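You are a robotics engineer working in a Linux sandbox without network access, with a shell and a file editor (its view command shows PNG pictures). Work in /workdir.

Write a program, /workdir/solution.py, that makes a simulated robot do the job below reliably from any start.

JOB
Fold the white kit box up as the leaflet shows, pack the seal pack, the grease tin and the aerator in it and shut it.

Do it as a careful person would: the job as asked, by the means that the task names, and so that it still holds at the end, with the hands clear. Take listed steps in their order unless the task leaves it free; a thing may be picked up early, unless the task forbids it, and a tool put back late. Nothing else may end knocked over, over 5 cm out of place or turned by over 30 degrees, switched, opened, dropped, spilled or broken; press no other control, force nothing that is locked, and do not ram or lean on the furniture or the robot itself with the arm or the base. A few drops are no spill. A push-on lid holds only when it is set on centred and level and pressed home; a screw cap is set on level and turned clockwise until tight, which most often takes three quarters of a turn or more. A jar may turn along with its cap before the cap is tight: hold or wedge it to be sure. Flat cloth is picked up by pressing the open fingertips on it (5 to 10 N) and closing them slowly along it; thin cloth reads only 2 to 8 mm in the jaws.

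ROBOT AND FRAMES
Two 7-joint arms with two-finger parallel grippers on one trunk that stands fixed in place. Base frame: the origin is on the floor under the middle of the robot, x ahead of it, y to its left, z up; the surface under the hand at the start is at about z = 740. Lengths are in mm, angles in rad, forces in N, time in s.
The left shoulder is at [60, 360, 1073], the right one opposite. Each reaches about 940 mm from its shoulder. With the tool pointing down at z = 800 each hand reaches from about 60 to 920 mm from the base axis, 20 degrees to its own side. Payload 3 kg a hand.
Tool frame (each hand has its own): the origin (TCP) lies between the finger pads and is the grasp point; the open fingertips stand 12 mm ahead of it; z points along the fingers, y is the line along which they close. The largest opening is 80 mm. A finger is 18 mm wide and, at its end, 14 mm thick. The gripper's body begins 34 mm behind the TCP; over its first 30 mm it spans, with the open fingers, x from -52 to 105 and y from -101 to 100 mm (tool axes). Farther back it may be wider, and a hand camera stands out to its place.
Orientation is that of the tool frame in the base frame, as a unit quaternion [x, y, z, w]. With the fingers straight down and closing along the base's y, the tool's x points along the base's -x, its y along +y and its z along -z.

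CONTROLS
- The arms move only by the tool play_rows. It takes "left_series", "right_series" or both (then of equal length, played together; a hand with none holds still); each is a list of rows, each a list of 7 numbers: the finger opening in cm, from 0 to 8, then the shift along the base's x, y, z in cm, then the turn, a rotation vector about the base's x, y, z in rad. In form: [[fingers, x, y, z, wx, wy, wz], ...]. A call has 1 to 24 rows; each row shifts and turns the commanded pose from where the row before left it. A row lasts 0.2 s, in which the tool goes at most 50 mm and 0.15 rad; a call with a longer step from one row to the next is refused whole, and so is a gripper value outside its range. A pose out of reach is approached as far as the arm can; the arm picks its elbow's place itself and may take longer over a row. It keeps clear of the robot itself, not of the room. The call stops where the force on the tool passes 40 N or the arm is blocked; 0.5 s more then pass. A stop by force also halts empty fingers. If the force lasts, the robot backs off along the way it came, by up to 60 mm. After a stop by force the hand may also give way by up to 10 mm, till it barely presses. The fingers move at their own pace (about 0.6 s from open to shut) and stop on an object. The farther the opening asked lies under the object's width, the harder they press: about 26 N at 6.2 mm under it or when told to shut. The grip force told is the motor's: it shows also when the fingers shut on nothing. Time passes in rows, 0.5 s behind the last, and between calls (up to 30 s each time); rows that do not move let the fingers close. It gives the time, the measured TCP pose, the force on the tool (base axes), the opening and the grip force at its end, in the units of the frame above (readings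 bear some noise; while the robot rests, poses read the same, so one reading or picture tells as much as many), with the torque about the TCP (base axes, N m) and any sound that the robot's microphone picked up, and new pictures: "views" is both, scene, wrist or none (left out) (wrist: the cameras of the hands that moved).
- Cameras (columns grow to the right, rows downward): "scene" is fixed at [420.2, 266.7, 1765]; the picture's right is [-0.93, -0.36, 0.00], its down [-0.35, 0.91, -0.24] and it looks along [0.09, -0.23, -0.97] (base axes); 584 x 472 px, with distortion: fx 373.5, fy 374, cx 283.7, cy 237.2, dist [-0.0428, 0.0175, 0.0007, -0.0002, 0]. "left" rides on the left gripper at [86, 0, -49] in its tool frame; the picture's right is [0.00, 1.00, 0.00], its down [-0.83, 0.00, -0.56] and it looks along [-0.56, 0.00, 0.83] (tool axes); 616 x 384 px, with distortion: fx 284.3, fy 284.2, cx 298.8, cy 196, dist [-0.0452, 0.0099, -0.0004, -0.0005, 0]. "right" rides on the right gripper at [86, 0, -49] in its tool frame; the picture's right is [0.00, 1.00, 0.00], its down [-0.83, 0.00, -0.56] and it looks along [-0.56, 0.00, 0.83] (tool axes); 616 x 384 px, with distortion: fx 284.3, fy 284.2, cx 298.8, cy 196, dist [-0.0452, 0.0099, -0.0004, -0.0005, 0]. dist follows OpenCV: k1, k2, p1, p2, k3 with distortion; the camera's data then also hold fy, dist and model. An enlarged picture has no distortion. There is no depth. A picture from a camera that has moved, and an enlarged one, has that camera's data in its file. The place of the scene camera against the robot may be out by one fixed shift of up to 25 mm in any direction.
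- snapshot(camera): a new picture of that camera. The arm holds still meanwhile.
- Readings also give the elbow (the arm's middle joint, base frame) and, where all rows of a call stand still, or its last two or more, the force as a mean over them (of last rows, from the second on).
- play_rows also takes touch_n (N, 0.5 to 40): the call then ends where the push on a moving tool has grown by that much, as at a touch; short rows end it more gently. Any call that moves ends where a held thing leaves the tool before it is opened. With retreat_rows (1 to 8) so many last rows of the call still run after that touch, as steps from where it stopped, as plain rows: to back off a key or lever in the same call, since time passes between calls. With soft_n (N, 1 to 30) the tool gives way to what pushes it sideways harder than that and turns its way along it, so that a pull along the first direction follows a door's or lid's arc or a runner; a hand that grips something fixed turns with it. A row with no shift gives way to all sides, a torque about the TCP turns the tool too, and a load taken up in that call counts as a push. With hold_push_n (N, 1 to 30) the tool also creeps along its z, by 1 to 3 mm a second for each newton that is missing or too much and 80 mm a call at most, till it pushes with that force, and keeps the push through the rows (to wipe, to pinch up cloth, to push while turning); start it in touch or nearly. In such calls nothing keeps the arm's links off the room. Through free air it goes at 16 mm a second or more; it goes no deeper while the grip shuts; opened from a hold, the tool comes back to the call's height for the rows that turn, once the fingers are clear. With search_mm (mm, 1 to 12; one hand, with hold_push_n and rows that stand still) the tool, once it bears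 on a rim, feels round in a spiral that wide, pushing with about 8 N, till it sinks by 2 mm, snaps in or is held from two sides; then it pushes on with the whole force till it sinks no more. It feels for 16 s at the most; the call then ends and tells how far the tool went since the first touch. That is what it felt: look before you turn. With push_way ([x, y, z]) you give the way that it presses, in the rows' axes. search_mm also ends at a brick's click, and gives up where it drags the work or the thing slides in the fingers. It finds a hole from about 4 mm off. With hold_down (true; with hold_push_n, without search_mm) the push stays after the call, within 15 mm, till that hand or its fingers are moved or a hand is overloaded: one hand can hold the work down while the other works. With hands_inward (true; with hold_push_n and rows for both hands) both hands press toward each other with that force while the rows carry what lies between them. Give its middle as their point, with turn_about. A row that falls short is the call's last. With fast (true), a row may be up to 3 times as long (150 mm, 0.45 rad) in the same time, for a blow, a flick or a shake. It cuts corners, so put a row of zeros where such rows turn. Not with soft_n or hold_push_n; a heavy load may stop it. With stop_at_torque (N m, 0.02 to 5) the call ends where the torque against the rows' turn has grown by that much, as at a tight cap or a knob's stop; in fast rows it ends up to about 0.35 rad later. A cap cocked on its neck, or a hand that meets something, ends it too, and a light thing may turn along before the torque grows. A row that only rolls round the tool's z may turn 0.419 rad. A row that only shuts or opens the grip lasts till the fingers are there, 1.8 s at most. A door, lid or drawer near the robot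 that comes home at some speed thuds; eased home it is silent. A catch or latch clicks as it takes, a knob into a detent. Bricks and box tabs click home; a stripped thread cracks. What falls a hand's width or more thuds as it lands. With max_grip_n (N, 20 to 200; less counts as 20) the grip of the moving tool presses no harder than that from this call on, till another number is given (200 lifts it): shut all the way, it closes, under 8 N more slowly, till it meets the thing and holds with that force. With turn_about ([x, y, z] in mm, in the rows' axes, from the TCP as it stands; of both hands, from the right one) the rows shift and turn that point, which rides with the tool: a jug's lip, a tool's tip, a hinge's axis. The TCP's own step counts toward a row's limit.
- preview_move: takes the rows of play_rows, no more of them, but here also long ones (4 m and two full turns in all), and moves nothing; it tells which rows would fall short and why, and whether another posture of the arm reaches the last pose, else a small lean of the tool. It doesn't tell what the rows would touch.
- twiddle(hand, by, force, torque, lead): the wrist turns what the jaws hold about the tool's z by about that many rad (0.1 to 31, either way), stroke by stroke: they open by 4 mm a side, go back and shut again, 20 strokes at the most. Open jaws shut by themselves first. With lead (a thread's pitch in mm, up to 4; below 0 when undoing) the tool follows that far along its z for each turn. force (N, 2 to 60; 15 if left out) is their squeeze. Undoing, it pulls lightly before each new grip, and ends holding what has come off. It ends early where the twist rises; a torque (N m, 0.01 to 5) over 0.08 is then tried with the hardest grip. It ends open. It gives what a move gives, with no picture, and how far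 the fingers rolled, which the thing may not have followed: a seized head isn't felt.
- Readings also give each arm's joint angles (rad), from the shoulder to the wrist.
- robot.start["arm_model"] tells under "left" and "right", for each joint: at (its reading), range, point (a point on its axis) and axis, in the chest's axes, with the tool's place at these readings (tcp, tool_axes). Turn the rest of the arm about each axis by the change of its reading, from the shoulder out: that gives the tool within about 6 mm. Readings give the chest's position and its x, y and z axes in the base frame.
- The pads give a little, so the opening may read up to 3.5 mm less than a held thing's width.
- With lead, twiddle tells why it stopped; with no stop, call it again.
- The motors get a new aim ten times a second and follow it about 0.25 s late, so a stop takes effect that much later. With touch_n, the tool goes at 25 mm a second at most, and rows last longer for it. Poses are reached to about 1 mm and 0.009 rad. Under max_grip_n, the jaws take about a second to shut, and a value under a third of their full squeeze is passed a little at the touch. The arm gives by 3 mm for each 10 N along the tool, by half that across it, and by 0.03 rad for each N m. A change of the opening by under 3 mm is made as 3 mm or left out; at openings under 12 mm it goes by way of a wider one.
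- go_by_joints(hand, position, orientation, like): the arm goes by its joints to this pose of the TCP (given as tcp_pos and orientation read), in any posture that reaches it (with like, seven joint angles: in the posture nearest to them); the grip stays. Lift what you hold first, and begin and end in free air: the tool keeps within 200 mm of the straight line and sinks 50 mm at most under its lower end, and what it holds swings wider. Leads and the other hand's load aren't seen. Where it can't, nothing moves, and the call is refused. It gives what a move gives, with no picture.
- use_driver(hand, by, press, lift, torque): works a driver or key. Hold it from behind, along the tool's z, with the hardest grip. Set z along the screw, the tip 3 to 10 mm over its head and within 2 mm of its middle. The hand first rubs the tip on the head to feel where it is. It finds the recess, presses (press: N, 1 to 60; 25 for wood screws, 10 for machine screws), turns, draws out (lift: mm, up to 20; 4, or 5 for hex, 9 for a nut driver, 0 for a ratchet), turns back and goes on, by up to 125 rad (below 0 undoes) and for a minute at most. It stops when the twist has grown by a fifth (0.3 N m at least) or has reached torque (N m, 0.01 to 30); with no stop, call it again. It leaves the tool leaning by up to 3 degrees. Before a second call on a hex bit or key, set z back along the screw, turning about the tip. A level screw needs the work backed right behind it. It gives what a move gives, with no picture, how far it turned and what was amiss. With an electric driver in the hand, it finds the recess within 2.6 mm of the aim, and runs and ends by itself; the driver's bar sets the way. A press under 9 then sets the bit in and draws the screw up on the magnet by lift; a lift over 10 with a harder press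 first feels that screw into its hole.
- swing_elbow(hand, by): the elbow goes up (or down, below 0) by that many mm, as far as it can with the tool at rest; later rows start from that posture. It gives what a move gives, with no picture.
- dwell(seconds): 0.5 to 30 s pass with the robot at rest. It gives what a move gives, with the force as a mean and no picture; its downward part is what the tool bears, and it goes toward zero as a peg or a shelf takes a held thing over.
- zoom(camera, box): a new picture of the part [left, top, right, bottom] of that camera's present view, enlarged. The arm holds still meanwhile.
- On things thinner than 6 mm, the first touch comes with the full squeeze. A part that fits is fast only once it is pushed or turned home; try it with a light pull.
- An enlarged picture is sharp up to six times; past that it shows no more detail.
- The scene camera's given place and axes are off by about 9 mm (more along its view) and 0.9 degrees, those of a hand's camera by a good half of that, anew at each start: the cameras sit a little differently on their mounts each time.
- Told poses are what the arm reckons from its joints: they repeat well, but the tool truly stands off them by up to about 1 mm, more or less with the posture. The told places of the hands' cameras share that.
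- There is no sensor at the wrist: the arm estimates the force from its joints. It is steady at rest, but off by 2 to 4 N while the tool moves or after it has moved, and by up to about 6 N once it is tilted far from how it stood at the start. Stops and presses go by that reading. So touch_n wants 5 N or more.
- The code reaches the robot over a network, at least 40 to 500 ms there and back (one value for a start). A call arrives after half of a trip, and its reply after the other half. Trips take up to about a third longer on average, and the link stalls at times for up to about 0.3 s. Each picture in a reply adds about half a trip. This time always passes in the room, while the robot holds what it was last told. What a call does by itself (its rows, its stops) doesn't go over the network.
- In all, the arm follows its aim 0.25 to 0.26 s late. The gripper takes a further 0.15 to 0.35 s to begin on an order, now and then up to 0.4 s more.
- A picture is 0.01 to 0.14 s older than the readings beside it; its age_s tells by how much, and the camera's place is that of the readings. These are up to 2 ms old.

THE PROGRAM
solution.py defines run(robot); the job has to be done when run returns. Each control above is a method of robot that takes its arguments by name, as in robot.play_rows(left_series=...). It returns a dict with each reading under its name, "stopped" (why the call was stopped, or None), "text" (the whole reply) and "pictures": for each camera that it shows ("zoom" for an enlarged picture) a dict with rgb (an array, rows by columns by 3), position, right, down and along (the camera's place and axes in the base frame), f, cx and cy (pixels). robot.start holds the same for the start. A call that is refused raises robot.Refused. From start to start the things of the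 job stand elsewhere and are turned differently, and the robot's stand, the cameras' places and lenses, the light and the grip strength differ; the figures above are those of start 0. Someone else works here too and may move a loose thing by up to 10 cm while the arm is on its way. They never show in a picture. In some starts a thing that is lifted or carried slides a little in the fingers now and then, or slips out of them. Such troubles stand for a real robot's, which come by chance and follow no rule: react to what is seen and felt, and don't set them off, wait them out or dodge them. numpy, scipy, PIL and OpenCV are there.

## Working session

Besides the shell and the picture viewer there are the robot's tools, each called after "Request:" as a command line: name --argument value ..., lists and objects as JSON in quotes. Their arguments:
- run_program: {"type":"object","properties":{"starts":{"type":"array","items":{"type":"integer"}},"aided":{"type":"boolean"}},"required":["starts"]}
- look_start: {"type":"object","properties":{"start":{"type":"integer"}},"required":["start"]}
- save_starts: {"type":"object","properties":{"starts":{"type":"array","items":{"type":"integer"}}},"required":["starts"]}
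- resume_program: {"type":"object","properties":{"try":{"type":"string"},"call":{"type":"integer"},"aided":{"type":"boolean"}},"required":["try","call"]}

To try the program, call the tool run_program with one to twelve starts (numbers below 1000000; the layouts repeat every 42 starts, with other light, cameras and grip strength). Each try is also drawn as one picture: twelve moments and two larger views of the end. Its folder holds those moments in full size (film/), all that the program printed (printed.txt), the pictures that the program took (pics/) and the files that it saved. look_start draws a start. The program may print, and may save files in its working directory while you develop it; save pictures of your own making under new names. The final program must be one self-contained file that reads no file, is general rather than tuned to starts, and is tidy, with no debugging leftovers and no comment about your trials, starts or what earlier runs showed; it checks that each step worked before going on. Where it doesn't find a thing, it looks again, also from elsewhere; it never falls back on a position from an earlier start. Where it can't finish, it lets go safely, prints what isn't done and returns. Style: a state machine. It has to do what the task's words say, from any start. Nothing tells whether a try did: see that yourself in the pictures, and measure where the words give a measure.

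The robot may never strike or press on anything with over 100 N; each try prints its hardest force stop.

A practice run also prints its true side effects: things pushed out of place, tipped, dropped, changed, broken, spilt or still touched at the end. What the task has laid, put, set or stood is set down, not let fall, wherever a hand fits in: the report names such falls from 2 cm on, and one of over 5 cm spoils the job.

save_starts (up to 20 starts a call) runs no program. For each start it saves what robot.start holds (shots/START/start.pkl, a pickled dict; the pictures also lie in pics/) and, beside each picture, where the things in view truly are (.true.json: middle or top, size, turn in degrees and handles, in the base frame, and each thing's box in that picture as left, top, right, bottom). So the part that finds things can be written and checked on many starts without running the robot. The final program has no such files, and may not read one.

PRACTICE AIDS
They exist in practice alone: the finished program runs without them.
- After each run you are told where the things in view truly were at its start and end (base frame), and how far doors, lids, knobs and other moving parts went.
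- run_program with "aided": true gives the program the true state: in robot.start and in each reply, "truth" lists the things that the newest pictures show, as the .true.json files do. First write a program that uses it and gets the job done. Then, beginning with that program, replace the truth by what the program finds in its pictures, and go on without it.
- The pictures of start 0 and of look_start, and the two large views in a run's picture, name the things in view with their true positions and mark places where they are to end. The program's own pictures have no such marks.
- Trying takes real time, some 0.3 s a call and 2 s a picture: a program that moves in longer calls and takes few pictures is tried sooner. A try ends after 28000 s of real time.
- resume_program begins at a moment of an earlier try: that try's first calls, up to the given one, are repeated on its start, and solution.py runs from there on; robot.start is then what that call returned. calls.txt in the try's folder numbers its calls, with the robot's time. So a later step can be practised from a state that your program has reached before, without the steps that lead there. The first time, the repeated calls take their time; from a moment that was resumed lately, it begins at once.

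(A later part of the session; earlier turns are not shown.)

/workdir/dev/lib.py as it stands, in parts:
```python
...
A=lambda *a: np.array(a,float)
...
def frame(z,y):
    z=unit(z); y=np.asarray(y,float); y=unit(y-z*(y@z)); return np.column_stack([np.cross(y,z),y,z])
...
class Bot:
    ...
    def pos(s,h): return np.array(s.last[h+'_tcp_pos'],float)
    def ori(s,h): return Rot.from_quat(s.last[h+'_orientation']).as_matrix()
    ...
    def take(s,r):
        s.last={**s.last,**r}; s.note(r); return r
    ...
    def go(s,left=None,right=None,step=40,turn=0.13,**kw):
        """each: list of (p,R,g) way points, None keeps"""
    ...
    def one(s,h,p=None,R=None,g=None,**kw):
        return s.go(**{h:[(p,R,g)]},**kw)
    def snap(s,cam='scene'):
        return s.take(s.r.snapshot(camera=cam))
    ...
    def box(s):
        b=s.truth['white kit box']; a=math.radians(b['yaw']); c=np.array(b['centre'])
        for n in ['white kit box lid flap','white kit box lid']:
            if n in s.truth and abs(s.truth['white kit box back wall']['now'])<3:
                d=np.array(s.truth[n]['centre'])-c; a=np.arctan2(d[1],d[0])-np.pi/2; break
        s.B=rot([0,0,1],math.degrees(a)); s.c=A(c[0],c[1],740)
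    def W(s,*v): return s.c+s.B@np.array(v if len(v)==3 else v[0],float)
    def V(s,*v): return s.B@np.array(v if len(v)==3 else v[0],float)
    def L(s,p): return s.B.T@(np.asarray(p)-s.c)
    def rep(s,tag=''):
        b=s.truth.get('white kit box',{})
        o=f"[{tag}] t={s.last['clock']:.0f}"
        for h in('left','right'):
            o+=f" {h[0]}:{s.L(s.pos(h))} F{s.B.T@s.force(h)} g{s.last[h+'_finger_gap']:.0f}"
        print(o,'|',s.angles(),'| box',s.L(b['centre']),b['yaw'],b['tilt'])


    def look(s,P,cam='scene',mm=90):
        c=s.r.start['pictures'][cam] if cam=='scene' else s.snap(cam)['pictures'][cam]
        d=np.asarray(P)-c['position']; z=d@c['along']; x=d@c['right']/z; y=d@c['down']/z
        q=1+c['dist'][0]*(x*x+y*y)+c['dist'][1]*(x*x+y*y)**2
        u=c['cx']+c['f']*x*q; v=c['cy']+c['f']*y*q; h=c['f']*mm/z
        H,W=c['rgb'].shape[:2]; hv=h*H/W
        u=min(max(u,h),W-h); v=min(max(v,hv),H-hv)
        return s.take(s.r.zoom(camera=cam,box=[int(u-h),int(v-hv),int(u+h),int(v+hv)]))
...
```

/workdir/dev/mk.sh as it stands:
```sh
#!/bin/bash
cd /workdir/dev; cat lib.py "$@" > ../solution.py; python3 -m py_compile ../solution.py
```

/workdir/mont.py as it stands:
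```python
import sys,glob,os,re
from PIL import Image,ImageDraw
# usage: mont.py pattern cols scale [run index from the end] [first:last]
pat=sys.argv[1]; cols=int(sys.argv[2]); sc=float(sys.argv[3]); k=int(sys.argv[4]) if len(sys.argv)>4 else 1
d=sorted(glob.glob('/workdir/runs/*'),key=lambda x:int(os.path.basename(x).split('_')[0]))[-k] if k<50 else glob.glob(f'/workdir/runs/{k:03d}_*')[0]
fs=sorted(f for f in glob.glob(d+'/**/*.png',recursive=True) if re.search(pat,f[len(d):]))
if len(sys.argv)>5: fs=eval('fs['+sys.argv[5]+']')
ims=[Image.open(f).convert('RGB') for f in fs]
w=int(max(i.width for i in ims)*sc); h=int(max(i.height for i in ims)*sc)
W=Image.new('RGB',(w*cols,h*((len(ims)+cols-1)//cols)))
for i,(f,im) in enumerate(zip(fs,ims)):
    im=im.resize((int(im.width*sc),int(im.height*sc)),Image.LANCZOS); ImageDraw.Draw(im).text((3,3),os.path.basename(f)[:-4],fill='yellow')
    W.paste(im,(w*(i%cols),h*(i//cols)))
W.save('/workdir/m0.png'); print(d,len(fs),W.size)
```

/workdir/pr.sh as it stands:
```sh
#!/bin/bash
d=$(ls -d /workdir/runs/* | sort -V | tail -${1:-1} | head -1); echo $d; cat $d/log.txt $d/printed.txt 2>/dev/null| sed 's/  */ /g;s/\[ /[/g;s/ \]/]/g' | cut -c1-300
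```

```bash
cd /workdir; ./pr.sh; python3 mont.py 'pics/(.*zoom)' 3 1
```

```text
/workdir/runs/008_start16
[hold] t=6 l:[111.5 -59.3 94.9] F[0.4 -0.8 -0.7] g80 r:[19.1 70. 16.4] F[1.9 3.1 8.6] g60 | | box [0. 0. 1.] 179.0 0
[z4] t=8 l:[108.9 -59.4 18.2] F[0.6 -2.7 1.4] g80 r:[18.9 69.9 16.4] F[-0.2 2.9 7.8] g60 | | box [-1. -0. 1.] 179.0 0
[z3] t=9 l:[109.4 -59.3 17.9] F[1. -2.6 1.1] g80 r:[18.9 69.9 16.4] F[-0.3 2.6 7.9] g60 | | box [-1. -0. 1.] 179.0 0
[z2] t=10 l:[109.7 -59.1 16.9] F[1.6 -2.7 0.8] g80 r:[18.8 69.9 16.4] F[-0.3 2.6 7.8] g60 | | box [-1. -0. 1.] 179.0 0
[z1] t=11 l:[109.5 -59.3 16.5] F[2. -2.6 1.4] g80 r:[18.8 69.9 16.4] F[-0.3 2.6 7.6] g60 | | box [-1. -0. 1.] 179.0 0
[z0] t=12 l:[109.5 -59.3 16.4] F[1.3 -3.2 3.] g80 r:[18.8 69.9 16.4] F[-0.6 2.6 7.6] g60 | | box [-1. -0. 1.] 179.0 0
[up] t=13 l:[107.4 -59.2 16.3] F[2.9 -3.1 2.] g80 r:[18.8 69.8 16.4] F[-0.5 2.7 7.5] g60 | | box [-1. -0. 1.] 179.0 0
[x142] t=14 l:[103.4 -59.1 16.6] F[3.4 -1.3 -0.1] g80 r:[18.8 69.8 16.4] F[-0.4 2.6 7.8] g60 | | box [-1. -0. 1.] 179.0 0
[x140] t=15 l:[101.5 -59.1 16.5] F[2.7 -2. -1.] g80 r:[18.8 69.8 16.4] F[-0.2 2.6 7.9] g60 | | box [-1. -0. 1.] 179.0 0
[x139] t=16 l:[100.5 -59.1 16.4] F[3.1 -2.5 -0.7] g80 r:[18.8 69.8 16.4] F[-0.5 2.6 7.6] g60 | | box [-1. -0. 1.] 179.0 0
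[x138] t=17 l:[99.6 -59. 16.7] F[3.1 -2.6 -0.4] g80 r:[18.8 69.8 16.4] F[-0.6 2.5 7.5] g60 | | box [-1. -0. 1.] 179.0 0
[x137] t=18 l:[99.2 -59.1 16.5] F[5. -3.2 0.3] g80 r:[18.8 69.8 16.4] F[-0.8 2.4 7.3] g60 | | box [-1. -0. 1.] 179.0 0
[x136] t=19 l:[98.1 -59.4 16.7] F[5.6 -4. 0.4] g80 r:[18.4 69.7 16.5] F[-1.7 2.2 7.2] g60 | | box [-2. 1. 1.] 178.0 0
[x136 z3] t=21 l:[98. -59.4 17.3] F[4.7 -2.5 -0.8] g80 r:[18.4 69.7 16.5] F[-1.7 2.1 7.1] g60 | rs=1 | box [-2. 1. 1.] 178.0 0
[x136 z4.5] t=22 l:[97.7 -59.6 18.7] F[4.1 -2.7 -2.1] g80 r:[18.3 69.6 16.5] F[-1.9 1.9 6.8] g60 | rs=2 | box [-2. 1. 1.] 178.0 0
[x136 z6] t=22 l:[97.3 -59.7 21.] F[-0.3 -2.6 -0.8] g80 r:[18.3 69.6 16.5] F[-2. 1.8 6.8] g60 | rs=1 | box [-2. 1. 1.] 178.0 0
[x136 z10] t=23 l:[97.2 -59.5 24.8] F[0.4 -0.3 -0.7] g80 r:[18.3 69.6 16.5] F[-2.1 1.7 6.6] g60 | rs=1 | box [-2. 1. 1.] 178.0 0
[x135 z15] t=25 l:[96.2 -59.3 29.9] F[0.4 0.5 -0.9] g80 r:[18.3 69.6 16.5] F[-2.3 1.6 6.3] g60 | rs=1 | box [-2. 1. 1.] 178.0 0
[x131 z20] t=26 l:[92.5 -59.2 35.2] F[-0.2 0.8 0.2] g80 r:[18.3 69.6 16.5] F[-1.8 1.9 7.] g60 | rs=1 | box [-2. 1. 1.] 178.0 0
[x125 z22] t=27 l:[86.3 -59.9 37.4] F[1.3 -0.5 0.6] g80 r:[18.3 69.6 16.5] F[-1.6 2.1 7.5] g60 | rs=1 | box [-2. 1. 1.] 178.0 0
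[x115 z24] t=28 l:[76. -59.3 39.2] F[1.1 0.5 -0.3] g80 r:[18.3 69.6 16.5] F[-1.4 2. 7.4] g60 | rs=1 | box [-2. 1. 1.] 178.0 0
[x105 z25] t=29 l:[66.9 -60.1 40.] F[0.6 1.3 0.1] g80 r:[18.4 69.6 16.5] F[-1.6 2.1 7.2] g60 | rs=1 | box [-2. -0. 1.] 178.0 0
[x98 z25] t=30 l:[59. -59.8 40.4] F[0.3 -0.6 -0.2] g80 r:[18.4 69.6 16.5] F[-1.6 2. 7.2] g60 | rs=1 | box [-2. -0. 1.] 178.0 0
[x93 z25] t=31 l:[54.2 -59.7 40.4] F[0.8 0.5 -0.5] g80 r:[18.4 69.6 16.5] F[-1.5 1.9 7.3] g60 | rs=1 | box [-2. -0. 1.] 178.0 0
/workdir/runs/008_start16 2 (1752, 475)
```

```bash
cd /workdir/dev; cat > e2.py <<'E'
def run(robot):
    b=Bot(robot); b.box()
    RR=frame(b.V(0,-0.3,-1),b.V(-1,0,0)); 
    if (RR[:,0]@b.V(0,1,0))<0: RR=frame(RR[:,2],-RR[:,1])
    RL=frame(b.V(-0.07,0,-1),b.V(1,0,0))
    if (RL[:,0]@b.V(0,1,0))>0: RL=frame(RL[:,2],-RL[:,1])
    sg=np.sign(RL[:,1]@b.V(1,0,0))
    off=RL@A(0,40*sg,12)   # outer pad's lower edge
    Y=-40
    b.go(left=(b.W(150,Y,80)-off,RL,80),right=(b.W(0,40,80),RR,80))
    b.one('right',b.W(0,40,25))
    b.one('right',b.W(0,40,6),step=4); b.rep('hold')
    b.one('left',b.W(148,Y,8)-off)
    z0=1.6
    b.one('left',b.W(146,Y,z0)-off); b.rep('up')
    for x in(140,138,136,135):
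        b.one('left',b.W(x,Y,z0)-off); b.rep(f'x{x}')
    for x,z in((135,3),(135,4.5),(135,6),(135,8),(135,10),(134,15),(131,20),(125,22),(115,24),(105,25),(98,25),(93,25)):
        b.one('left',b.W(x,Y,z)-off); b.rep(f'x{x} z{z}')
        if z==10: b.look(b.W(140,Y,0)); b.snap()
    if b.truth['white kit box right side']['now']<20: return
    b.one('left',b.W(125,Y,25)-off); b.rep('rel')
    b.take(robot.dwell(seconds=5)); b.rep('5s')
    for x,z in((80,25),(70,22),(65,14),(60,8)):
        b.one('left',b.W(x,Y,z)-off,step=10); b.rep(f'x{x} z{z}')
        b.go(left=[(b.W(95,Y,25)-off,),(b.W(120,Y,25)-off,)],step=10); b.rep('rel')
        b.take(robot.dwell(seconds=5)); b.rep('5s')
    b.take(robot.dwell(seconds=30)); b.snap(); b.rep('35s')
E
./mk.sh e2.py
```

```text
(no output)
```

Request:
run_program --starts '[16]' --aided true

```text
start 16: the program ran to its end; ended at 25 s after 23 calls; force stops 0; side effects: kit box is still touched; picture: runs/009_start16/film.png
truly, at the start (base frame, mm): white kit box middle [595.0, 16.0, 741.0], turned 179.0 degrees; seal pack middle [482.0, 419.0, 750.0], turned -103.0 degrees; white kit box inside top [595.0, 14.0, 743.0], turned 179.0 degrees; grease tin middle [461.0, 301.0, 750.0], turned -56.0 degrees; aerator middle [447.0, -335.0, 749.0], turned -102.0 degrees; white kit box back wall middle [592.0, -105.0, 741.0], turned to -0.0 degrees (shut 90.0, open 0.0); white kit box right back ear middle [477.0, -102.0, 741.0], turned to 0.0 degrees (shut 90.0, open 0.0); white kit box right side middle [480.0, 18.0, 741.0], turned to 0.0 degrees (shut 90.0, open 0.0); white kit box lid middle [590.0, -221.0, 741.0], turned to 0.0 degrees (shut 90.0, open 0.0); white kit box left back ear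 middle [708.0, -107.0, 741.0], turned to 0.0 degrees (shut 90.0, open 0.0); white kit box right lid wing middle [484.0, -221.0, 741.0], turned to 0.0 degrees (shut 90.0, open 0.0); white kit box left side middle [711.0, 13.0, 741.0], turned to 0.0 degrees (shut 90.0, open 0.0); white kit box left lid wing middle [695.0, -226.0, 741.0], turned to 0.0 degrees (shut 90.0, open 0.0); white kit box front wall middle [598.0, 136.0, 741.0], turned to -0.0 degrees (shut 90.0, open 0.0); white kit box right front ear middle [483.0, 141.0, 741.0], turned to -0.0 degrees (shut 90.0, open 0.0); white kit box lid flap middle [587.0, -332.0, 741.0], turned to 0.0 degrees (shut 90.0, open 0.0)
truly, at the end (base frame, mm): white kit box middle [597.0, 16.0, 741.0], turned 179.0 degrees; seal pack middle [482.0, 419.0, 750.0], turned -103.0 degrees; white kit box inside top [597.0, 15.0, 743.0], turned 179.0 degrees; grease tin middle [461.0, 301.0, 750.0], turned -56.0 degrees; white kit box right side middle [482.0, 19.0, 742.0], turned to 1.3 degrees (shut 90.0, open 0.0); white kit box back wall middle [594.0, -105.0, 741.0], turned to 0.0 degrees (shut 90.0, open 0.0); white kit box front wall middle [600.0, 137.0, 742.0], turned to 0.0 degrees (shut 90.0, open 0.0); white kit box right front ear middle [485.0, 141.0, 742.0], turned to 0.0 degrees (shut 90.0, open 0.0); white kit box left side middle [713.0, 13.0, 742.0], turned to 0.0 degrees (shut 90.0, open 0.0); white kit box wall top middle [601.0, 164.0, 742.0], turned to -0.0 degrees (shut 90.0, open 0.0); white kit box left back ear middle [710.0, -107.0, 742.0], turned to 0.0 degrees (shut 90.0, open 0.0); white kit box right back ear middle [479.0, -101.0, 742.0], turned to 0.0 degrees (shut 90.0, open 0.0); white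 kit box inner wall middle [602.0, 191.0, 742.0], turned to -0.0 degrees (shut 90.0, open 0.0); white kit box left front ear middle [716.0, 136.0, 742.0], turned to 0.0 degrees (shut 90.0, open 0.0); white kit box lid middle [591.0, -220.0, 742.0], turned to -0.0 degrees (shut 90.0, open 0.0); white kit box left lid wing middle [697.0, -226.0, 742.0], turned to -0.0 degrees (shut 90.0, open 0.0)
truly, parts that move: white kit box back wall turns from 90 (shut) to 0 (open) degrees: -0 at the start, -0 to -0 on the way, 0 at the end; white kit box right back ear turns from 90 (shut) to 0 (open) degrees: 0 at the start, 0 to 0 on the way, 0 at the end; white kit box right side turns from 90 (shut) to 0 (open) degrees: 0 at the start, 0 to 2.2 on the way, 1.3 at the end; white kit box lid turns from 90 (shut) to 0 (open) degrees: 0 at the start, 0 to 0 on the way, -0 at the end; white kit box left back ear turns from 90 (shut) to 0 (open) degrees: 0 at the start, 0 to 0 on the way, 0 at the end; white kit box right lid wing turns from 90 (shut) to 0 (open) degrees: 0 at the start, 0 to 0 on the way, 0 at the end; white kit box left side turns from 90 (shut) to 0 (open) degrees: 0 at the start, 0 to 0 on the way, 0 at the end; white kit box left lid wing turns from 90 (shut) to 0 (open) degrees: 0 at the start, 0 to 0 on the way, -0 at the end
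```

```bash
cd /workdir; ./pr.sh
```

```text
/workdir/runs/009_start16
[hold] t=6 l:[111.1 -39.4 95.] F[0. -1.6 -0.7] g80 r:[-1.2 40.4 17.] F[6.8 5.6 23.1] g80 | | box [-1. -0. 1.] 179.0 0
[up] t=8 l:[107.1 -39.2 16.9] F[1.3 -1.6 0.6] g80 r:[-1.5 40.3 17.] F[4.8 4.9 22.6] g80 | | box [-1. -0. 1.] 179.0 0
[x140] t=9 l:[101.3 -40.1 16.7] F[0. -0.4 2.4] g80 r:[-1.6 40.2 17.] F[4.9 5.2 23.] g80 | | box [-1. -0. 1.] 179.0 0
[x138] t=10 l:[99.2 -40. 16.8] F[0.7 -0.3 1.1] g80 r:[-1.7 40.2 17.] F[4.5 5.1 22.8] g80 | | box [-1. -0. 1.] 179.0 0
[x136] t=11 l:[98.7 -40.1 16.8] F[4.3 -0.3 1.3] g80 r:[-1.7 40.2 17.] F[3.9 4.9 22.] g80 | | box [-1. -0. 1.] 179.0 0
[x135] t=12 l:[98.2 -40.3 16.8] F[6.2 -0.8 2.1] g80 r:[-2. 40. 17.1] F[2.8 4.4 21.8] g80 | | box [-2. -0. 1.] 179.0 0
[x135 z3] t=13 l:[98.1 -40.4 17.2] F[4.4 0.2 0.4] g80 r:[-2.1 40. 17.1] F[2.4 4. 21.5] g80 | rs=0 | box [-2. -0. 1.] 179.0 0
[x135 z4.5] t=14 l:[97.8 -40.6 18.5] F[4.1 0.4 -0.4] g80 r:[-2.2 40. 17.1] F[2.3 4. 21.6] g80 | rs=2 | box [-2. -0. 1.] 179.0 0
[x135 z6] t=15 l:[95.9 -40.6 21.] F[0.9 -0.5 -0.7] g80 r:[-2.3 39.9 17.1] F[2.1 3.8 21.5] g80 | rs=1 | box [-2. -0. 1.] 179.0 0
[x135 z8] t=16 l:[95.9 -40.3 22.6] F[0.7 -0.8 -0.5] g80 r:[-2.3 39.9 17.1] F[1.9 3.5 21.5] g80 | rs=1 | box [-2. -0. 1.] 179.0 0
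[x135 z10] t=17 l:[95.6 -40.2 25.2] F[0.4 -1.1 -1.2] g80 r:[-2.4 39.9 17.1] F[2.3 3.9 22.] g80 | rs=1 | box [-2. -0. 1.] 179.0 0
[x134 z15] t=19 l:[94.9 -39.9 29.8] F[0.1 -3. -0.7] g80 r:[-2.4 39.9 17.1] F[1.6 3.7 21.4] g80 | rs=1 | box [-2. -0. 1.] 179.0 0
[x131 z20] t=20 l:[91.8 -39.9 35.2] F[0.2 -0.4 1.3] g80 r:[-2.4 39.9 17.1] F[1.6 2.4 21.4] g80 | rs=1 | box [-2. -0. 1.] 179.0 0
[x125 z22] t=21 l:[86. -39.2 37.2] F[-0.1 0.4 -0.1] g80 r:[-2.4 39.9 17.1] F[1.9 2.4 21.9] g80 | rs=1 | box [-2. -0. 1.] 179.0 0
[x115 z24] t=22 l:[76.1 -39.9 39.1] F[-0.1 -1.6 -1.1] g80 r:[-2.5 39.9 17.1] F[1.7 2.5 21.7] g80 | rs=1 | box [-2. -0. 1.] 179.0 0
[x105 z25] t=23 l:[66.3 -40. 40.] F[-1.9 -0.9 0.8] g80 r:[-2.5 39.9 17.1] F[1.3 2.1 21.] g80 | rs=1 | box [-2. -0. 1.] 179.0 0
[x98 z25] t=24 l:[59.1 -39.6 39.4] F[-0.2 0.2 0.6] g80 r:[-2.5 39.9 17.1] F[1.7 2.5 21.8] g80 | rs=1 | box [-2. -0. 1.] 179.0 0
[x93 z25] t=24 l:[54. -40.3 40.] F[0. -1.2 0.4] g80 r:[-2.5 39.9 17.1] F[1.5 2.3 21.7] g80 | rs=1 | box [-2. -0. 1.] 179.0 0
```

```bash
cd /workdir/dev; cat > e2.py <<'E'
def run(robot):
    b=Bot(robot); b.box()
    RR=frame(b.V(0,-0.3,-1),b.V(-1,0,0)); 
    if (RR[:,0]@b.V(0,1,0))<0: RR=frame(RR[:,2],-RR[:,1])
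    RL=frame(b.V(-0.06,0,-1),b.V(1,0,0))
    if (RL[:,0]@b.V(0,1,0))>0: RL=frame(RL[:,2],-RL[:,1])
    sg=np.sign(RL[:,1]@b.V(1,0,0))
    off=RL@A(0,40*sg,12)   # outer pad's lower edge
    Y=-40
    b.go(left=(b.W(150,Y,80)-off,RL,80),right=(b.W(0,40,80),RR,80))
    b.one('right',b.W(0,40,25))
    b.one('right',b.W(0,40,5),step=4); b.rep('hold')
    ang=lambda: b.truth['white kit box right side']['now']
    for d in(5,8,11):
        x0=140+b.L(b.truth['white kit box']['centre'])[0]
        b.go(left=[(b.W(146,Y,20)-off,),(b.W(146,Y,6)-off,)])
        z0=0
        b.one('left',b.W(146,Y,z0)-off); b.rep('down')
        b.one('left',b.W(x0-d,Y,z0)-off,step=5); b.rep(f'push {d}')
        b.one('left',b.W(x0-d-1,Y,10)-off,step=5); b.rep(f'lift')
        if ang()>5: break
    else: return
    b.look(b.W(140,Y,0))
    for x,z in((130,15),(127,20),(122,22),(115,24),(105,25),(98,25),(91,25)):
        b.one('left',b.W(x,Y,z)-off); b.rep(f'x{x} z{z}')
    b.one('left',b.W(125,Y,25)-off); b.rep('rel')
    b.take(robot.dwell(seconds=5)); b.rep('5s')
    for x,z in((80,25),(70,22),(65,14),(60,8)):
        b.one('left',b.W(x,Y,z)-off,step=10); b.rep(f'x{x} z{z}')
        b.go(left=[(b.W(95,Y,25)-off,),(b.W(120,Y,25)-off,)],step=10); b.rep('rel')
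        b.take(robot.dwell(seconds=5)); b.rep('5s')
    b.take(robot.dwell(seconds=30)); b.snap(); b.rep('35s')
E
./mk.sh e2.py
```

```text
(no output)
```

Request:
run_program --starts '[16]' --aided true

```text
start 16: the program ran to its end; ended at 96 s after 31 calls; force stops 0; side effects: kit box is still touched; picture: runs/010_start16/film.png
truly, at the start (base frame, mm): white kit box middle [595.0, 16.0, 741.0], turned 179.0 degrees; seal pack middle [482.0, 419.0, 750.0], turned -103.0 degrees; white kit box inside top [595.0, 14.0, 743.0], turned 179.0 degrees; grease tin middle [461.0, 301.0, 750.0], turned -56.0 degrees; aerator middle [447.0, -335.0, 749.0], turned -102.0 degrees; white kit box back wall middle [592.0, -105.0, 741.0], turned to -0.0 degrees (shut 90.0, open 0.0); white kit box right back ear middle [477.0, -102.0, 741.0], turned to 0.0 degrees (shut 90.0, open 0.0); white kit box right side middle [480.0, 18.0, 741.0], turned to 0.0 degrees (shut 90.0, open 0.0); white kit box lid middle [590.0, -221.0, 741.0], turned to 0.0 degrees (shut 90.0, open 0.0); white kit box left back ear middle [708.0, -107.0, 741.0], turned to 0.0 degrees (shut 90.0, open 0.0); white kit box right lid wing middle [484.0, -221.0, 741.0], turned to 0.0 degrees (shut 90.0, open 0.0); white kit box left side middle [711.0, 13.0, 741.0], turned to 0.0 degrees (shut 90.0, open 0.0); white kit box left lid wing middle [695.0, -226.0, 741.0], turned to 0.0 degrees (shut 90.0, open 0.0); white kit box front wall middle [598.0, 136.0, 741.0], turned to -0.0 degrees (shut 90.0, open 0.0); white kit box right front ear middle [483.0, 141.0, 741.0], turned to -0.0 degrees (shut 90.0, open 0.0); white kit box lid flap middle [587.0, -332.0, 741.0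], turned to 0.0 degrees (shut 90.0, open 0.0)
truly, at the end (base frame, mm): white kit box middle [598.0, 16.0, 741.0], turned 178.0 degrees; seal pack middle [482.0, 419.0, 750.0], turned -103.0 degrees; white kit box inside top [598.0, 14.0, 743.0], turned 178.0 degrees; grease tin middle [461.0, 301.0, 750.0], turned -56.0 degrees; white kit box right side middle [483.0, 19.0, 742.0], turned to 0.3 degrees (shut 90.0, open 0.0); white kit box back wall middle [595.0, -105.0, 741.0], turned to 0.0 degrees (shut 90.0, open 0.0); white kit box right front ear middle [486.0, 142.0, 742.0], turned to -0.0 degrees (shut 90.0, open 0.0); white kit box front wall middle [602.0, 137.0, 742.0], turned to 0.0 degrees (shut 90.0, open 0.0); white kit box left side middle [714.0, 13.0, 742.0], turned to 0.0 degrees (shut 90.0, open 0.0); white kit box left back ear middle [710.0, -107.0, 742.0], turned to 0.0 degrees (shut 90.0, open 0.0); white kit box wall top middle [603.0, 164.0, 742.0], turned to -0.0 degrees (shut 90.0, open 0.0); white kit box right back ear middle [480.0, -101.0, 742.0], turned to 0.0 degrees (shut 90.0, open 0.0); white kit box inner wall middle [603.0, 191.0, 742.0], turned to -0.0 degrees (shut 90.0, open 0.0); white kit box lid middle [592.0, -220.0, 741.0], turned to -0.0 degrees (shut 90.0, open 0.0); white kit box left front ear middle [717.0, 135.0, 742.0], turned to 0.0 degrees (shut 90.0, open 0.0); white kit box left lid wing middle [698.0, -226.0, 741.0], turned to -0.0 degrees (shut 90.0, open 0.0)
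truly, parts that move: white kit box back wall turns from 90 (shut) to 0 (open) degrees: -0 at the start, -0 to -0 on the way, 0 at the end; white kit box right back ear turns from 90 (shut) to 0 (open) degrees: 0 at the start, 0 to 0 on the way, 0 at the end; white kit box right side turns from 90 (shut) to 0 (open) degrees: 0 at the start, 0 to 8 on the way, 0.3 at the end; white kit box lid turns from 90 (shut) to 0 (open) degrees: 0 at the start, 0 to 0 on the way, -0 at the end; white kit box left back ear turns from 90 (shut) to 0 (open) degrees: 0 at the start, 0 to 0 on the way, 0 at the end; white kit box right lid wing turns from 90 (shut) to 0 (open) degrees: 0 at the start, 0 to 0 on the way, 0 at the end; white kit box left side turns from 90 (shut) to 0 (open) degrees: 0 at the start, 0 to 0 on the way, 0 at the end; white kit box left lid wing turns from 90 (shut) to 0 (open) degrees: 0 at the start, 0 to 0 on the way, -0 at the end
```

```bash
cd /workdir; ./pr.sh
```

```text
/workdir/runs/010_start16
[hold] t=6 l:[111.4 -39.5 95.1] F[0.7 -1.4 -1.1] g80 r:[-1.4 39.9 16.9] F[5.9 6.2 24.] g80 | | box [-1. -0. 1.] 179.0 0
[down] t=8 l:[107. -39.6 15.7] F[3.3 -2.4 2.4] g80 r:[-1.6 39.8 16.9] F[5.5 6.1 23.9] g80 | | box [-1. -0. 1.] 179.0 0
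[push 5] t=10 l:[98. -39.5 15.1] F[9.7 -1.7 5.7] g80 r:[-2. 39.9 16.9] F[3.9 5.5 23.1] g80 | | box [-1. -0. 1.] 179.0 0
[lift] t=11 l:[96.4 -40.1 22.9] F[5.2 0. -1.5] g80 r:[-2.9 39.8 16.9] F[1.3 2.7 22.] g80 | rs=8 | box [-2. -0. 1.] 178.0 0
[x130 z15] t=12 l:[91.4 -39.9 29.7] F[2.3 0.1 1.] g80 r:[-3. 39.8 16.9] F[1.9 2.8 23.4] g80 | | box [-3. -0.1 1.] 178.0 0
[x127 z20] t=13 l:[88.3 -39.7 35.5] F[0.9 -1.2 0.1] g80 r:[-3. 39.8 16.9] F[1.5 2.8 22.9] g80 | | box [-3. -0.1 1.] 178.0 0
[x122 z22] t=14 l:[83.1 -39.6 36.6] F[2.5 0.5 -0.5] g80 r:[-3. 39.8 16.9] F[1.4 2.9 22.7] g80 | | box [-3. -0.1 1.] 178.0 0
[x115 z24] t=15 l:[76. -40.1 39.1] F[1.3 -1.7 -1.6] g80 r:[-3. 39.8 16.9] F[0.9 2.4 21.9] g80 | | box [-3. -0.1 1.] 178.0 0
[x105 z25] t=16 l:[66.1 -39.7 40.] F[0.6 -2.1 0.1] g80 r:[-3.1 39.8 16.9] F[1.2 2.8 22.4] g80 | | box [-3. -0.1 1.] 178.0 0
[x98 z25] t=17 l:[59.4 -39.7 39.9] F[0.7 -1.2 -0.7] g80 r:[-3.1 39.8 16.9] F[0.9 3. 22.2] g80 | | box [-3. -0.1 1.] 178.0 0
[x91 z25] t=18 l:[51.9 -39.4 39.7] F[-1.4 -0.2 -0.2] g80 r:[-3.1 39.7 16.9] F[1.1 2.8 22.4] g80 | | box [-3. -0.1 1.] 178.0 0
[rel] t=20 l:[85.9 -39.4 39.7] F[2.3 -0.2 0.1] g80 r:[-3.1 39.7 16.9] F[0.9 2.8 22.3] g80 | | box [-3. -0.1 1.] 178.0 0
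[5s] t=26 l:[85.9 -39.4 39.7] F[2.2 -0.2 0.] g80 r:[-3.2 39.7 16.9] F[0.6 2.7 22.3] g80 | | box [-3. -0.1 1.] 178.0 0
[x80 z25] t=27 l:[40.4 -40.2 39.2] F[0.8 -0.3 0.1] g80 r:[-3.2 39.7 16.9] F[0.7 2.5 22.] g80 | | box [-3. -0.1 1.] 178.0 0
[rel] t=29 l:[80.1 -39.4 40.1] F[-0.8 -0.6 -0.2] g80 r:[-3.2 39.7 16.9] F[0.6 2.6 22.1] g80 | | box [-3. -0.1 1.] 178.0 0
[5s] t=35 l:[80. -39.4 40.] F[-0.9 -0.8 -0.3] g80 r:[-3.3 39.7 16.9] F[0.5 2.3 22.2] g80 | | box [-3. -0.1 1.] 178.0 0
[x70 z22] t=37 l:[30.4 -40.1 36.5] F[-0.5 0.2 2.1] g80 r:[-3.3 39.7 16.9] F[0.8 2.5 22.7] g80 | | box [-3. -0.1 1.] 178.0 0
[rel] t=39 l:[80.6 -40.2 39.7] F[2.1 -1.3 0.3] g80 r:[-3.3 39.7 16.9] F[0.2 2.4 22.1] g80 | | box [-3. -0.1 1.] 178.0 0
[5s] t=44 l:[80.5 -40.1 39.6] F[2.2 -1.2 0.5] g80 r:[-3.3 39.7 16.9] F[0.2 2.4 22.2] g80 | | box [-3. -0.1 1.] 178.0 0
[x65 z14] t=46 l:[25.3 -39.9 28.5] F[1.2 -0.8 0.3] g80 r:[-3.4 39.6 16.9] F[0.3 1.9 22.] g80 | | box [-3. -0.1 1.] 178.0 0
[rel] t=49 l:[79.9 -40. 40.] F[0.8 0.4 0.5] g80 r:[-3.4 39.6 16.9] F[0.2 2.2 22.1] g80 | | box [-3. -0.1 1.] 178.0 0
[5s] t=54 l:[79.8 -40. 40.1] F[0.6 0.3 0.6] g80 r:[-3.4 39.6 16.9] F[0. 2.2 22.] g80 | | box [-3. -0.1 1.] 178.0 0
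[x60 z8] t=57 l:[23.4 -39. 23.1] F[10.4 -2. 3.7] g80 r:[-4.1 39.6 17.2] F[-2. 1.6 21.2] g80 | | box [-3. -0.1 1.] 178.0 0
[rel] t=59 l:[79.3 -39.9 40.2] F[-0.4 -2. 0.8] g80 r:[-4.1 39.6 17.3] F[-1. 1.9 21.4] g80 | | box [-3. -0.1 1.] 178.0 0
[5s] t=65 l:[79.2 -39.9 40.1] F[-0.3 -2. 0.8] g80 r:[-4.1 39.6 17.3] F[-0.8 2. 21.7] g80 | | box [-3. -0.1 1.] 178.0 0
[35s] t=95 l:[79.2 -39.9 40.1] F[-0.6 -1.9 0.7] g80 r:[-4.1 39.6 17.3] F[-0.8 1.9 21.6] g80 | | box [-3. -0.1 1.] 178.0 0
```

```bash
cd /workdir/dev; cat > e2.py <<'E'
def run(robot):
    b=Bot(robot); b.box()
    RR=frame(b.V(0,-0.3,-1),b.V(-1,0,0)); 
    if (RR[:,0]@b.V(0,1,0))<0: RR=frame(RR[:,2],-RR[:,1])
    RL=frame(b.V(-0.06,0,-1),b.V(1,0,0))
    if (RL[:,0]@b.V(0,1,0))>0: RL=frame(RL[:,2],-RL[:,1])
    sg=np.sign(RL[:,1]@b.V(1,0,0))
    off=RL@A(0,40*sg,12)   # outer pad's lower edge
    Y=-40
    b.go(left=(b.W(150,Y,80)-off,RL,80),right=(b.W(-10,40,80),RR,80))
    b.one('right',b.W(-10,40,25))
    b.one('right',b.W(-10,40,5),step=4); b.rep('hold')
    ang=lambda: b.truth['white kit box right side']['now']
    def arc(a,r): return b.W(91.5+r*math.cos(math.radians(a)),Y,r*math.sin(math.radians(a)))-off
    for d in(10,13):
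        b.go(left=[(b.W(146,Y,20)-off,),(b.W(146,Y,6)-off,)])
        b.one('left',b.W(146,Y,0)-off); b.rep('down')
        b.one('left',arc(0,48.4-d),step=5); b.rep(f'push {d}')
        for a in(15,30,45):
            b.go(left=[(arc(a-10,48.4-d),),(arc(a-5,48.4-d),),(arc(a,48.4-d),)]); b.rep(f'lift {a}')
        if ang()>5: break
    else: return
    b.look(b.W(140,Y,0))
    b.one('left',arc(45,60)); b.rep('rel')
    b.take(robot.dwell(seconds=3)); b.rep('3s')
    if ang()<12: return
    b.go(left=[(b.W(148,Y,40)-off,),(b.W(148,Y,4)-off,)],step=10)
    for x,z in((135,5),(130,10),(122,18),(115,24),(105,25),(98,25),(90,25)):
        b.one('left',b.W(x,Y,z)-off); b.rep(f'x{x} z{z}')
    b.one('left',b.W(135,Y,15)-off); b.rep('rel')
    b.take(robot.dwell(seconds=5)); b.rep('5s')
    for x,z in((78,25),(68,22),(63,14),(58,8)):
        b.go(left=[(b.W(100,Y,25)-off,),(b.W(x,Y,z)-off,)],step=10); b.rep(f'x{x} z{z}')
        b.go(left=[(b.W(95,Y,25)-off,),(b.W(130,Y,20)-off,)],step=10); b.rep('rel')
        b.take(robot.dwell(seconds=5)); b.rep('5s')
    b.take(robot.dwell(seconds=30)); b.snap(); b.rep('35s')
E
./mk.sh e2.py
```

```text
(no output)
```

Request:
run_program --starts '[16]' --aided true

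```text
start 16: the program ran to its end; ended at 22 s after 15 calls; force stops 1, the hardest at 40 N; side effects: kit box is still touched; picture: runs/011_start16/film.png
truly, at the start (base frame, mm): white kit box middle [595.0, 16.0, 741.0], turned 179.0 degrees; seal pack middle [482.0, 419.0, 750.0], turned -103.0 degrees; white kit box inside top [595.0, 14.0, 743.0], turned 179.0 degrees; grease tin middle [461.0, 301.0, 750.0], turned -56.0 degrees; aerator middle [447.0, -335.0, 749.0], turned -102.0 degrees; white kit box back wall middle [592.0, -105.0, 741.0], turned to -0.0 degrees (shut 90.0, open 0.0); white kit box right back ear middle [477.0, -102.0, 741.0], turned to 0.0 degrees (shut 90.0, open 0.0); white kit box right side middle [480.0, 18.0, 741.0], turned to 0.0 degrees (shut 90.0, open 0.0); white kit box lid middle [590.0, -221.0, 741.0], turned to 0.0 degrees (shut 90.0, open 0.0); white kit box left back ear middle [708.0, -107.0, 741.0], turned to 0.0 degrees (shut 90.0, open 0.0); white kit box right lid wing middle [484.0, -221.0, 741.0], turned to 0.0 degrees (shut 90.0, open 0.0); white kit box left side middle [711.0, 13.0, 741.0], turned to 0.0 degrees (shut 90.0, open 0.0); white kit box left lid wing middle [695.0, -226.0, 741.0], turned to 0.0 degrees (shut 90.0, open 0.0); white kit box front wall middle [598.0, 136.0, 741.0], turned to -0.0 degrees (shut 90.0, open 0.0); white kit box right front ear middle [483.0, 141.0, 741.0], turned to -0.0 degrees (shut 90.0, open 0.0); white kit box lid flap middle [587.0, -332.0, 741.0], turned to 0.0 degrees (shut 90.0, open 0.0)
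truly, at the end (base frame, mm): white kit box middle [603.0, 14.0, 741.0], turned 177.0 degrees; seal pack middle [482.0, 419.0, 750.0], turned -103.0 degrees; white kit box inside top [603.0, 12.0, 743.0], turned 177.0 degrees; grease tin middle [461.0, 301.0, 750.0], turned -56.0 degrees; white kit box right side middle [487.0, 21.0, 742.0], turned to 0.0 degrees (shut 90.0, open 0.0); white kit box back wall middle [596.0, -106.0, 741.0], turned to -0.0 degrees (shut 90.0, open 0.0); white kit box right front ear middle [495.0, 143.0, 742.0], turned to 0.0 degrees (shut 90.0, open 0.0); white kit box left side middle [718.0, 7.0, 742.0], turned to 0.0 degrees (shut 90.0, open 0.0); white kit box front wall middle [610.0, 135.0, 742.0], turned to 0.0 degrees (shut 90.0, open 0.0); white kit box left back ear middle [711.0, -113.0, 742.0], turned to 0.0 degrees (shut 90.0, open 0.0); white kit box wall top middle [611.0, 162.0, 742.0], turned to -0.0 degrees (shut 90.0, open 0.0); white kit box right back ear middle [480.0, -99.0, 742.0], turned to 0.1 degrees (shut 90.0, open 0.0); white kit box inner wall middle [613.0, 189.0, 742.0], turned to -0.0 degrees (shut 90.0, open 0.0); white kit box left front ear middle [725.0, 130.0, 742.0], turned to 0.0 degrees (shut 90.0, open 0.0); white kit box lid middle [589.0, -222.0, 741.0], turned to 0.0 degrees (shut 90.0, open 0.0); white kit box left lid wing middle [694.0, -231.0, 742.0], turned to 0.0 degrees (shut 90.0, open 0.0)
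truly, parts that move: white kit box back wall turns from 90 (shut) to 0 (open) degrees: -0 at the start, -0 to -0 on the way, -0 at the end; white kit box right back ear turns from 90 (shut) to 0 (open) degrees: 0 at the start, 0 to 0.1 on the way, 0.1 at the end; white kit box right side turns from 90 (shut) to 0 (open) degrees: 0 at the start, 0 to 8 on the way, 0 at the end; white kit box lid turns from 90 (shut) to 0 (open) degrees: 0 at the start, 0 to 0 on the way, 0 at the end; white kit box left back ear turns from 90 (shut) to 0 (open) degrees: 0 at the start, 0 to 0 on the way, 0 at the end; white kit box right lid wing turns from 90 (shut) to 0 (open) degrees: 0 at the start, 0 to 0 on the way, 0 at the end; white kit box left side turns from 90 (shut) to 0 (open) degrees: 0 at the start, 0 to 0 on the way, 0 at the end; white kit box left lid wing turns from 90 (shut) to 0 (open) degrees: 0 at the start, 0 to 0 on the way, 0 at the end
```

```bash
cd /workdir; ./pr.sh
```

```text
/workdir/runs/011_start16
[hold] t=6 l:[111.1 -39.4 95.2] F[0.2 -0.2 -1.9] g80 r:[-10.4 39.7 16.9] F[6.9 5.5 24.5] g80 | | box [-1. -0. 1.] 179.0 0
[down] t=9 l:[106.9 -39.9 15.7] F[0. -1.3 3.] g80 r:[-10.6 39.7 17.] F[3.8 2.7 23.3] g80 | | box [-1. -0. 1.] 179.0 0
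[push 10] t=10 l:[95.4 -39.6 15.3] F[12.5 -2.2 4.8] g80 r:[-12.5 40.3 17.1] F[-0.9 1.9 21.6] g80 | | box [-4. 0.9 1.] 178.0 0
[lift 15] t=12 l:[93.3 -40.4 22.4] F[9.2 -3. -0.9] g80 r:[-13.6 40.5 17.] F[-3.1 2.2 20.7] g80 | rs=8 | box [-5. 0.9 1.] 178.0 0
[lift 30] t=13 l:[85.6 -39.5 34.4] F[1.1 -1.7 -0.9] g80 r:[-13.9 40.6 17.] F[-3.3 2.4 20.9] g80 | | box [-6. 0.9 1.] 177.0 0
[lift 45] t=14 l:[80. -39.6 42.4] F[2.2 -0.5 -1.] g80 r:[-13.9 40.6 17.] F[-3.4 2.2 20.8] g80 | | box [-6. 0.9 1.] 177.0 0
[down] t=17 l:[107.4 -39.6 15.7] F[-1. -0.8 3.3] g80 r:[-13.9 40.6 17.] F[-3.4 2.3 20.8] g80 | | box [-6. 0.9 1.] 177.0 0
[push 13] t=18 l:[92.3 -39.5 15.4] F[8.5 0.5 6.1] g80 r:[-14. 40.6 17.] F[-4.3 2.2 20.3] g80 | | box [-6. 0.9 1.] 177.0 0
[lift 15] t=20 l:[90.9 -40.2 21.4] F[10.6 0.7 -0.7] g80 r:[-14.8 40.6 16.9] F[-5.8 1.7 19.6] g80 | rs=7 | box [-7. 0.8 1.] 177.0 0
STOP: stopped in row 3 (right hand): the force on the tool passed its limit at 40 N (the readings are from after the stop); the commanded pose is now the measured one
[lift 30] t=21 l:[88.8 -40.3 25.5] F[0.6 -0.3 -1.1] g80 r:[-15.8 41.1 17.4] F[-1.6 1. 1.5] g80 | | box [-8. 1.8 1.] 177.0 0
[lift 45] t=22 l:[77.5 -40.2 39.2] F[0.4 -0.8 0.] g80 r:[-15.7 41.3 17.3] F[-2. 0.4 0.9] g80 | | box [-8. 1.8 1.] 177.0 0
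```

```bash
cd /workdir/dev; python3 - <<'E'
s=open('e2.py').read()
s=s[:s.index('    for d in(10,13)')]+'''    d=9
    b.go(left=[(b.W(146,Y,20)-off,),(b.W(146,Y,6)-off,)])
    b.one('left',b.W(146,Y,0)-off); b.rep('down')
    b.one('left',arc(0,48.4-d),step=5); b.rep(f'push {d}')
    bx=[100,250,240,340] if sg<0 else [360,250,500,340]
    b.take(robot.zoom(camera='left',box=bx))
    for a in(6,10,13,16,19,22,25,28):
        b.one('left',arc(a,48.4-d)); b.rep(f'lift {a} {b.L(b.pos("left")+b.ori("left")@A(0,40*sg,12))} {b.truth["white kit box right side"]["now"]}')
        b.take(robot.zoom(camera='left',box=bx))
    b.snap()
'''
open('e4.py','w').write(s)
E
./mk.sh e4.py
```

```text
(no output)
```

Request:
run_program --starts '[16]' --aided true

```text
start 16: the program ran to its end; ended at 22 s after 24 calls; force stops 0; side effects: kit box is still touched; picture: runs/012_start16/film.png
truly, at the start (base frame, mm): white kit box middle [595.0, 16.0, 741.0], turned 179.0 degrees; seal pack middle [482.0, 419.0, 750.0], turned -103.0 degrees; white kit box inside top [595.0, 14.0, 743.0], turned 179.0 degrees; grease tin middle [461.0, 301.0, 750.0], turned -56.0 degrees; aerator middle [447.0, -335.0, 749.0], turned -102.0 degrees; white kit box back wall middle [592.0, -105.0, 741.0], turned to -0.0 degrees (shut 90.0, open 0.0); white kit box right back ear middle [477.0, -102.0, 741.0], turned to 0.0 degrees (shut 90.0, open 0.0); white kit box right side middle [480.0, 18.0, 741.0], turned to 0.0 degrees (shut 90.0, open 0.0); white kit box lid middle [590.0, -221.0, 741.0], turned to 0.0 degrees (shut 90.0, open 0.0); white kit box left back ear middle [708.0, -107.0, 741.0], turned to 0.0 degrees (shut 90.0, open 0.0); white kit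 box right lid wing middle [484.0, -221.0, 741.0], turned to 0.0 degrees (shut 90.0, open 0.0); white kit box left side middle [711.0, 13.0, 741.0], turned to 0.0 degrees (shut 90.0, open 0.0); white kit box left lid wing middle [695.0, -226.0, 741.0], turned to 0.0 degrees (shut 90.0, open 0.0); white kit box front wall middle [598.0, 136.0, 741.0], turned to -0.0 degrees (shut 90.0, open 0.0); white kit box right front ear middle [483.0, 141.0, 741.0], turned to -0.0 degrees (shut 90.0, open 0.0); white kit box lid flap middle [587.0, -332.0, 741.0], turned to 0.0 degrees (shut 90.0, open 0.0)
truly, at the end (base frame, mm): white kit box middle [600.0, 16.0, 741.0], turned 178.0 degrees; seal pack middle [482.0, 419.0, 750.0], turned -103.0 degrees; white kit box inside top [600.0, 14.0, 743.0], turned 178.0 degrees; grease tin middle [461.0, 301.0, 750.0], turned -56.0 degrees; white kit box right side middle [485.0, 20.0, 741.0], turned to 0.0 degrees (shut 90.0, open 0.0); white kit box back wall middle [596.0, -105.0, 741.0], turned to 0.0 degrees (shut 90.0, open 0.0); white kit box right front ear middle [490.0, 142.0, 742.0], turned to 0.0 degrees (shut 90.0, open 0.0); white kit box left side middle [716.0, 11.0, 742.0], turned to 0.0 degrees (shut 90.0, open 0.0); white kit box front wall middle [605.0, 136.0, 742.0], turned to 0.0 degrees (shut 90.0, open 0.0); white kit box left back ear middle [711.0, -109.0, 742.0], turned to 0.0 degrees (shut 90.0, open 0.0); white kit box wall top middle [606.0, 164.0, 742.0], turned to -0.0 degrees (shut 90.0, open 0.0); white kit box right back ear middle [480.0, -100.0, 742.0], turned to 0.1 degrees (shut 90.0, open 0.0); white kit box inner wall middle [607.0, 191.0, 742.0], turned to -0.0 degrees (shut 90.0, open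 0.0); white kit box left front ear middle [721.0, 133.0, 742.0], turned to 0.0 degrees (shut 90.0, open 0.0); white kit box lid middle [591.0, -221.0, 741.0], turned to -0.0 degrees (shut 90.0, open 0.0); white kit box left lid wing middle [697.0, -228.0, 742.0], turned to 0.0 degrees (shut 90.0, open 0.0)
truly, parts that move: white kit box back wall turns from 90 (shut) to 0 (open) degrees: -0 at the start, -0 to -0 on the way, 0 at the end; white kit box right back ear turns from 90 (shut) to 0 (open) degrees: 0 at the start, 0 to 0.1 on the way, 0.1 at the end; white kit box right side turns from 90 (shut) to 0 (open) degrees: 0 at the start, 0 to 11.3 on the way, 0 at the end; white kit box lid turns from 90 (shut) to 0 (open) degrees: 0 at the start, 0 to 0 on the way, -0 at the end; white kit box left back ear turns from 90 (shut) to 0 (open) degrees: 0 at the start, 0 to 0 on the way, 0 at the end; white kit box right lid wing turns from 90 (shut) to 0 (open) degrees: 0 at the start, 0 to 0 on the way, 0 at the end; white kit box left side turns from 90 (shut) to 0 (open) degrees: 0 at the start, 0 to 0 on the way, 0 at the end; white kit box left lid wing turns from 90 (shut) to 0 (open) degrees: 0 at the start, 0 to 0 on the way, 0 at the end
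```

```bash
cd /workdir; ./pr.sh;  python3 mont.py 'pics/(.*zoom)' 3 0.8
```

```text
/workdir/runs/012_start16
[hold] t=6 l:[111.5 -39.5 95.2] F[-0.2 -1.2 -1.6] g80 r:[-10.1 40.2 16.9] F[5.6 4.3 24.2] g80 | | box [-1. -0. 1.] 179.0 0
[down] t=9 l:[107.5 -39.7 15.7] F[1.1 -3.1 1.7] g80 r:[-10.3 40. 16.9] F[4.8 3.8 23.6] g80 | | box [-1. -0. 1.] 179.0 0
[push 9] t=10 l:[96. -39.7 15.] F[12.4 -2.2 5.5] g80 r:[-12.2 40.4 16.9] F[0.1 2.8 21.7] g80 | | box [-3. -0.1 1.] 178.0 0
[lift 6 [133.7 -40.5 3.8] 2.7] t=12 l:[94.4 -40.3 17.8] F[7.1 -2.2 -2.8] g80 r:[-13.2 40.2 16.8] F[-2.1 2.4 20.7] g80 | rs=3 | box [-5. -0.1 1.] 178.0 0
[lift 10 [133.4 -40.5 6.1] 5.5] t=13 l:[94.1 -40.2 20.2] F[6.8 -0.9 -3.6] g80 r:[-13.3 40.2 16.8] F[-2.1 2.3 20.8] g80 | rs=6 | box [-5. -0.1 1.] 178.0 0
[lift 13 [133.3 -40.8 6.7] 6.2] t=14 l:[94. -40.5 20.8] F[9.5 -3.1 -4.] g80 r:[-13.4 40.2 16.8] F[-2.5 2.1 20.5] g80 | rs=6 | box [-5. -0.1 1.] 178.0 0
[lift 16 [132.8 -40.6 8.7] 8.6] t=16 l:[93.5 -40.3 22.8] F[9.2 -2.4 -4.2] g80 r:[-13.6 40.2 16.8] F[-2.8 2.1 20.5] g80 | rs=9 | box [-5. -0.1 1.] 178.0 0
[lift 19 [132.2 -40.8 11.1] 11.3] t=17 l:[92.9 -40.5 25.2] F[7.9 -1.1 -5.1] g80 r:[-13.7 40.3 17.] F[-3.2 1.8 20.7] g80 | rs=11 | box [-5. -0.1 1.] 178.0 0
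[lift 22 [127.6 -40. 15.5] 0.0] t=18 l:[88.3 -39.9 29.7] F[1.9 -2.1 -1.1] g80 r:[-13.8 40.3 17.] F[-3.7 1.6 19.8] g80 | | box [-5. -0.1 1.] 178.0 0
[lift 25 [127.4 -40. 17.1] 0.0] t=20 l:[88.1 -39.9 31.3] F[1.2 -1. -0.2] g80 r:[-13.8 40.3 17.] F[-3.5 1.8 20.5] g80 | | box [-5. -0.1 1.] 178.0 0
[lift 28 [126.6 -39.8 18.9] 0.0] t=21 l:[87.3 -39.7 33.1] F[1. 0.3 -0.3] g80 r:[-13.8 40.3 17.] F[-3.5 1.7 20.4] g80 | | box [-5. -0.1 1.] 178.0 0
/workdir/runs/012_start16 9 (1476, 924)
```

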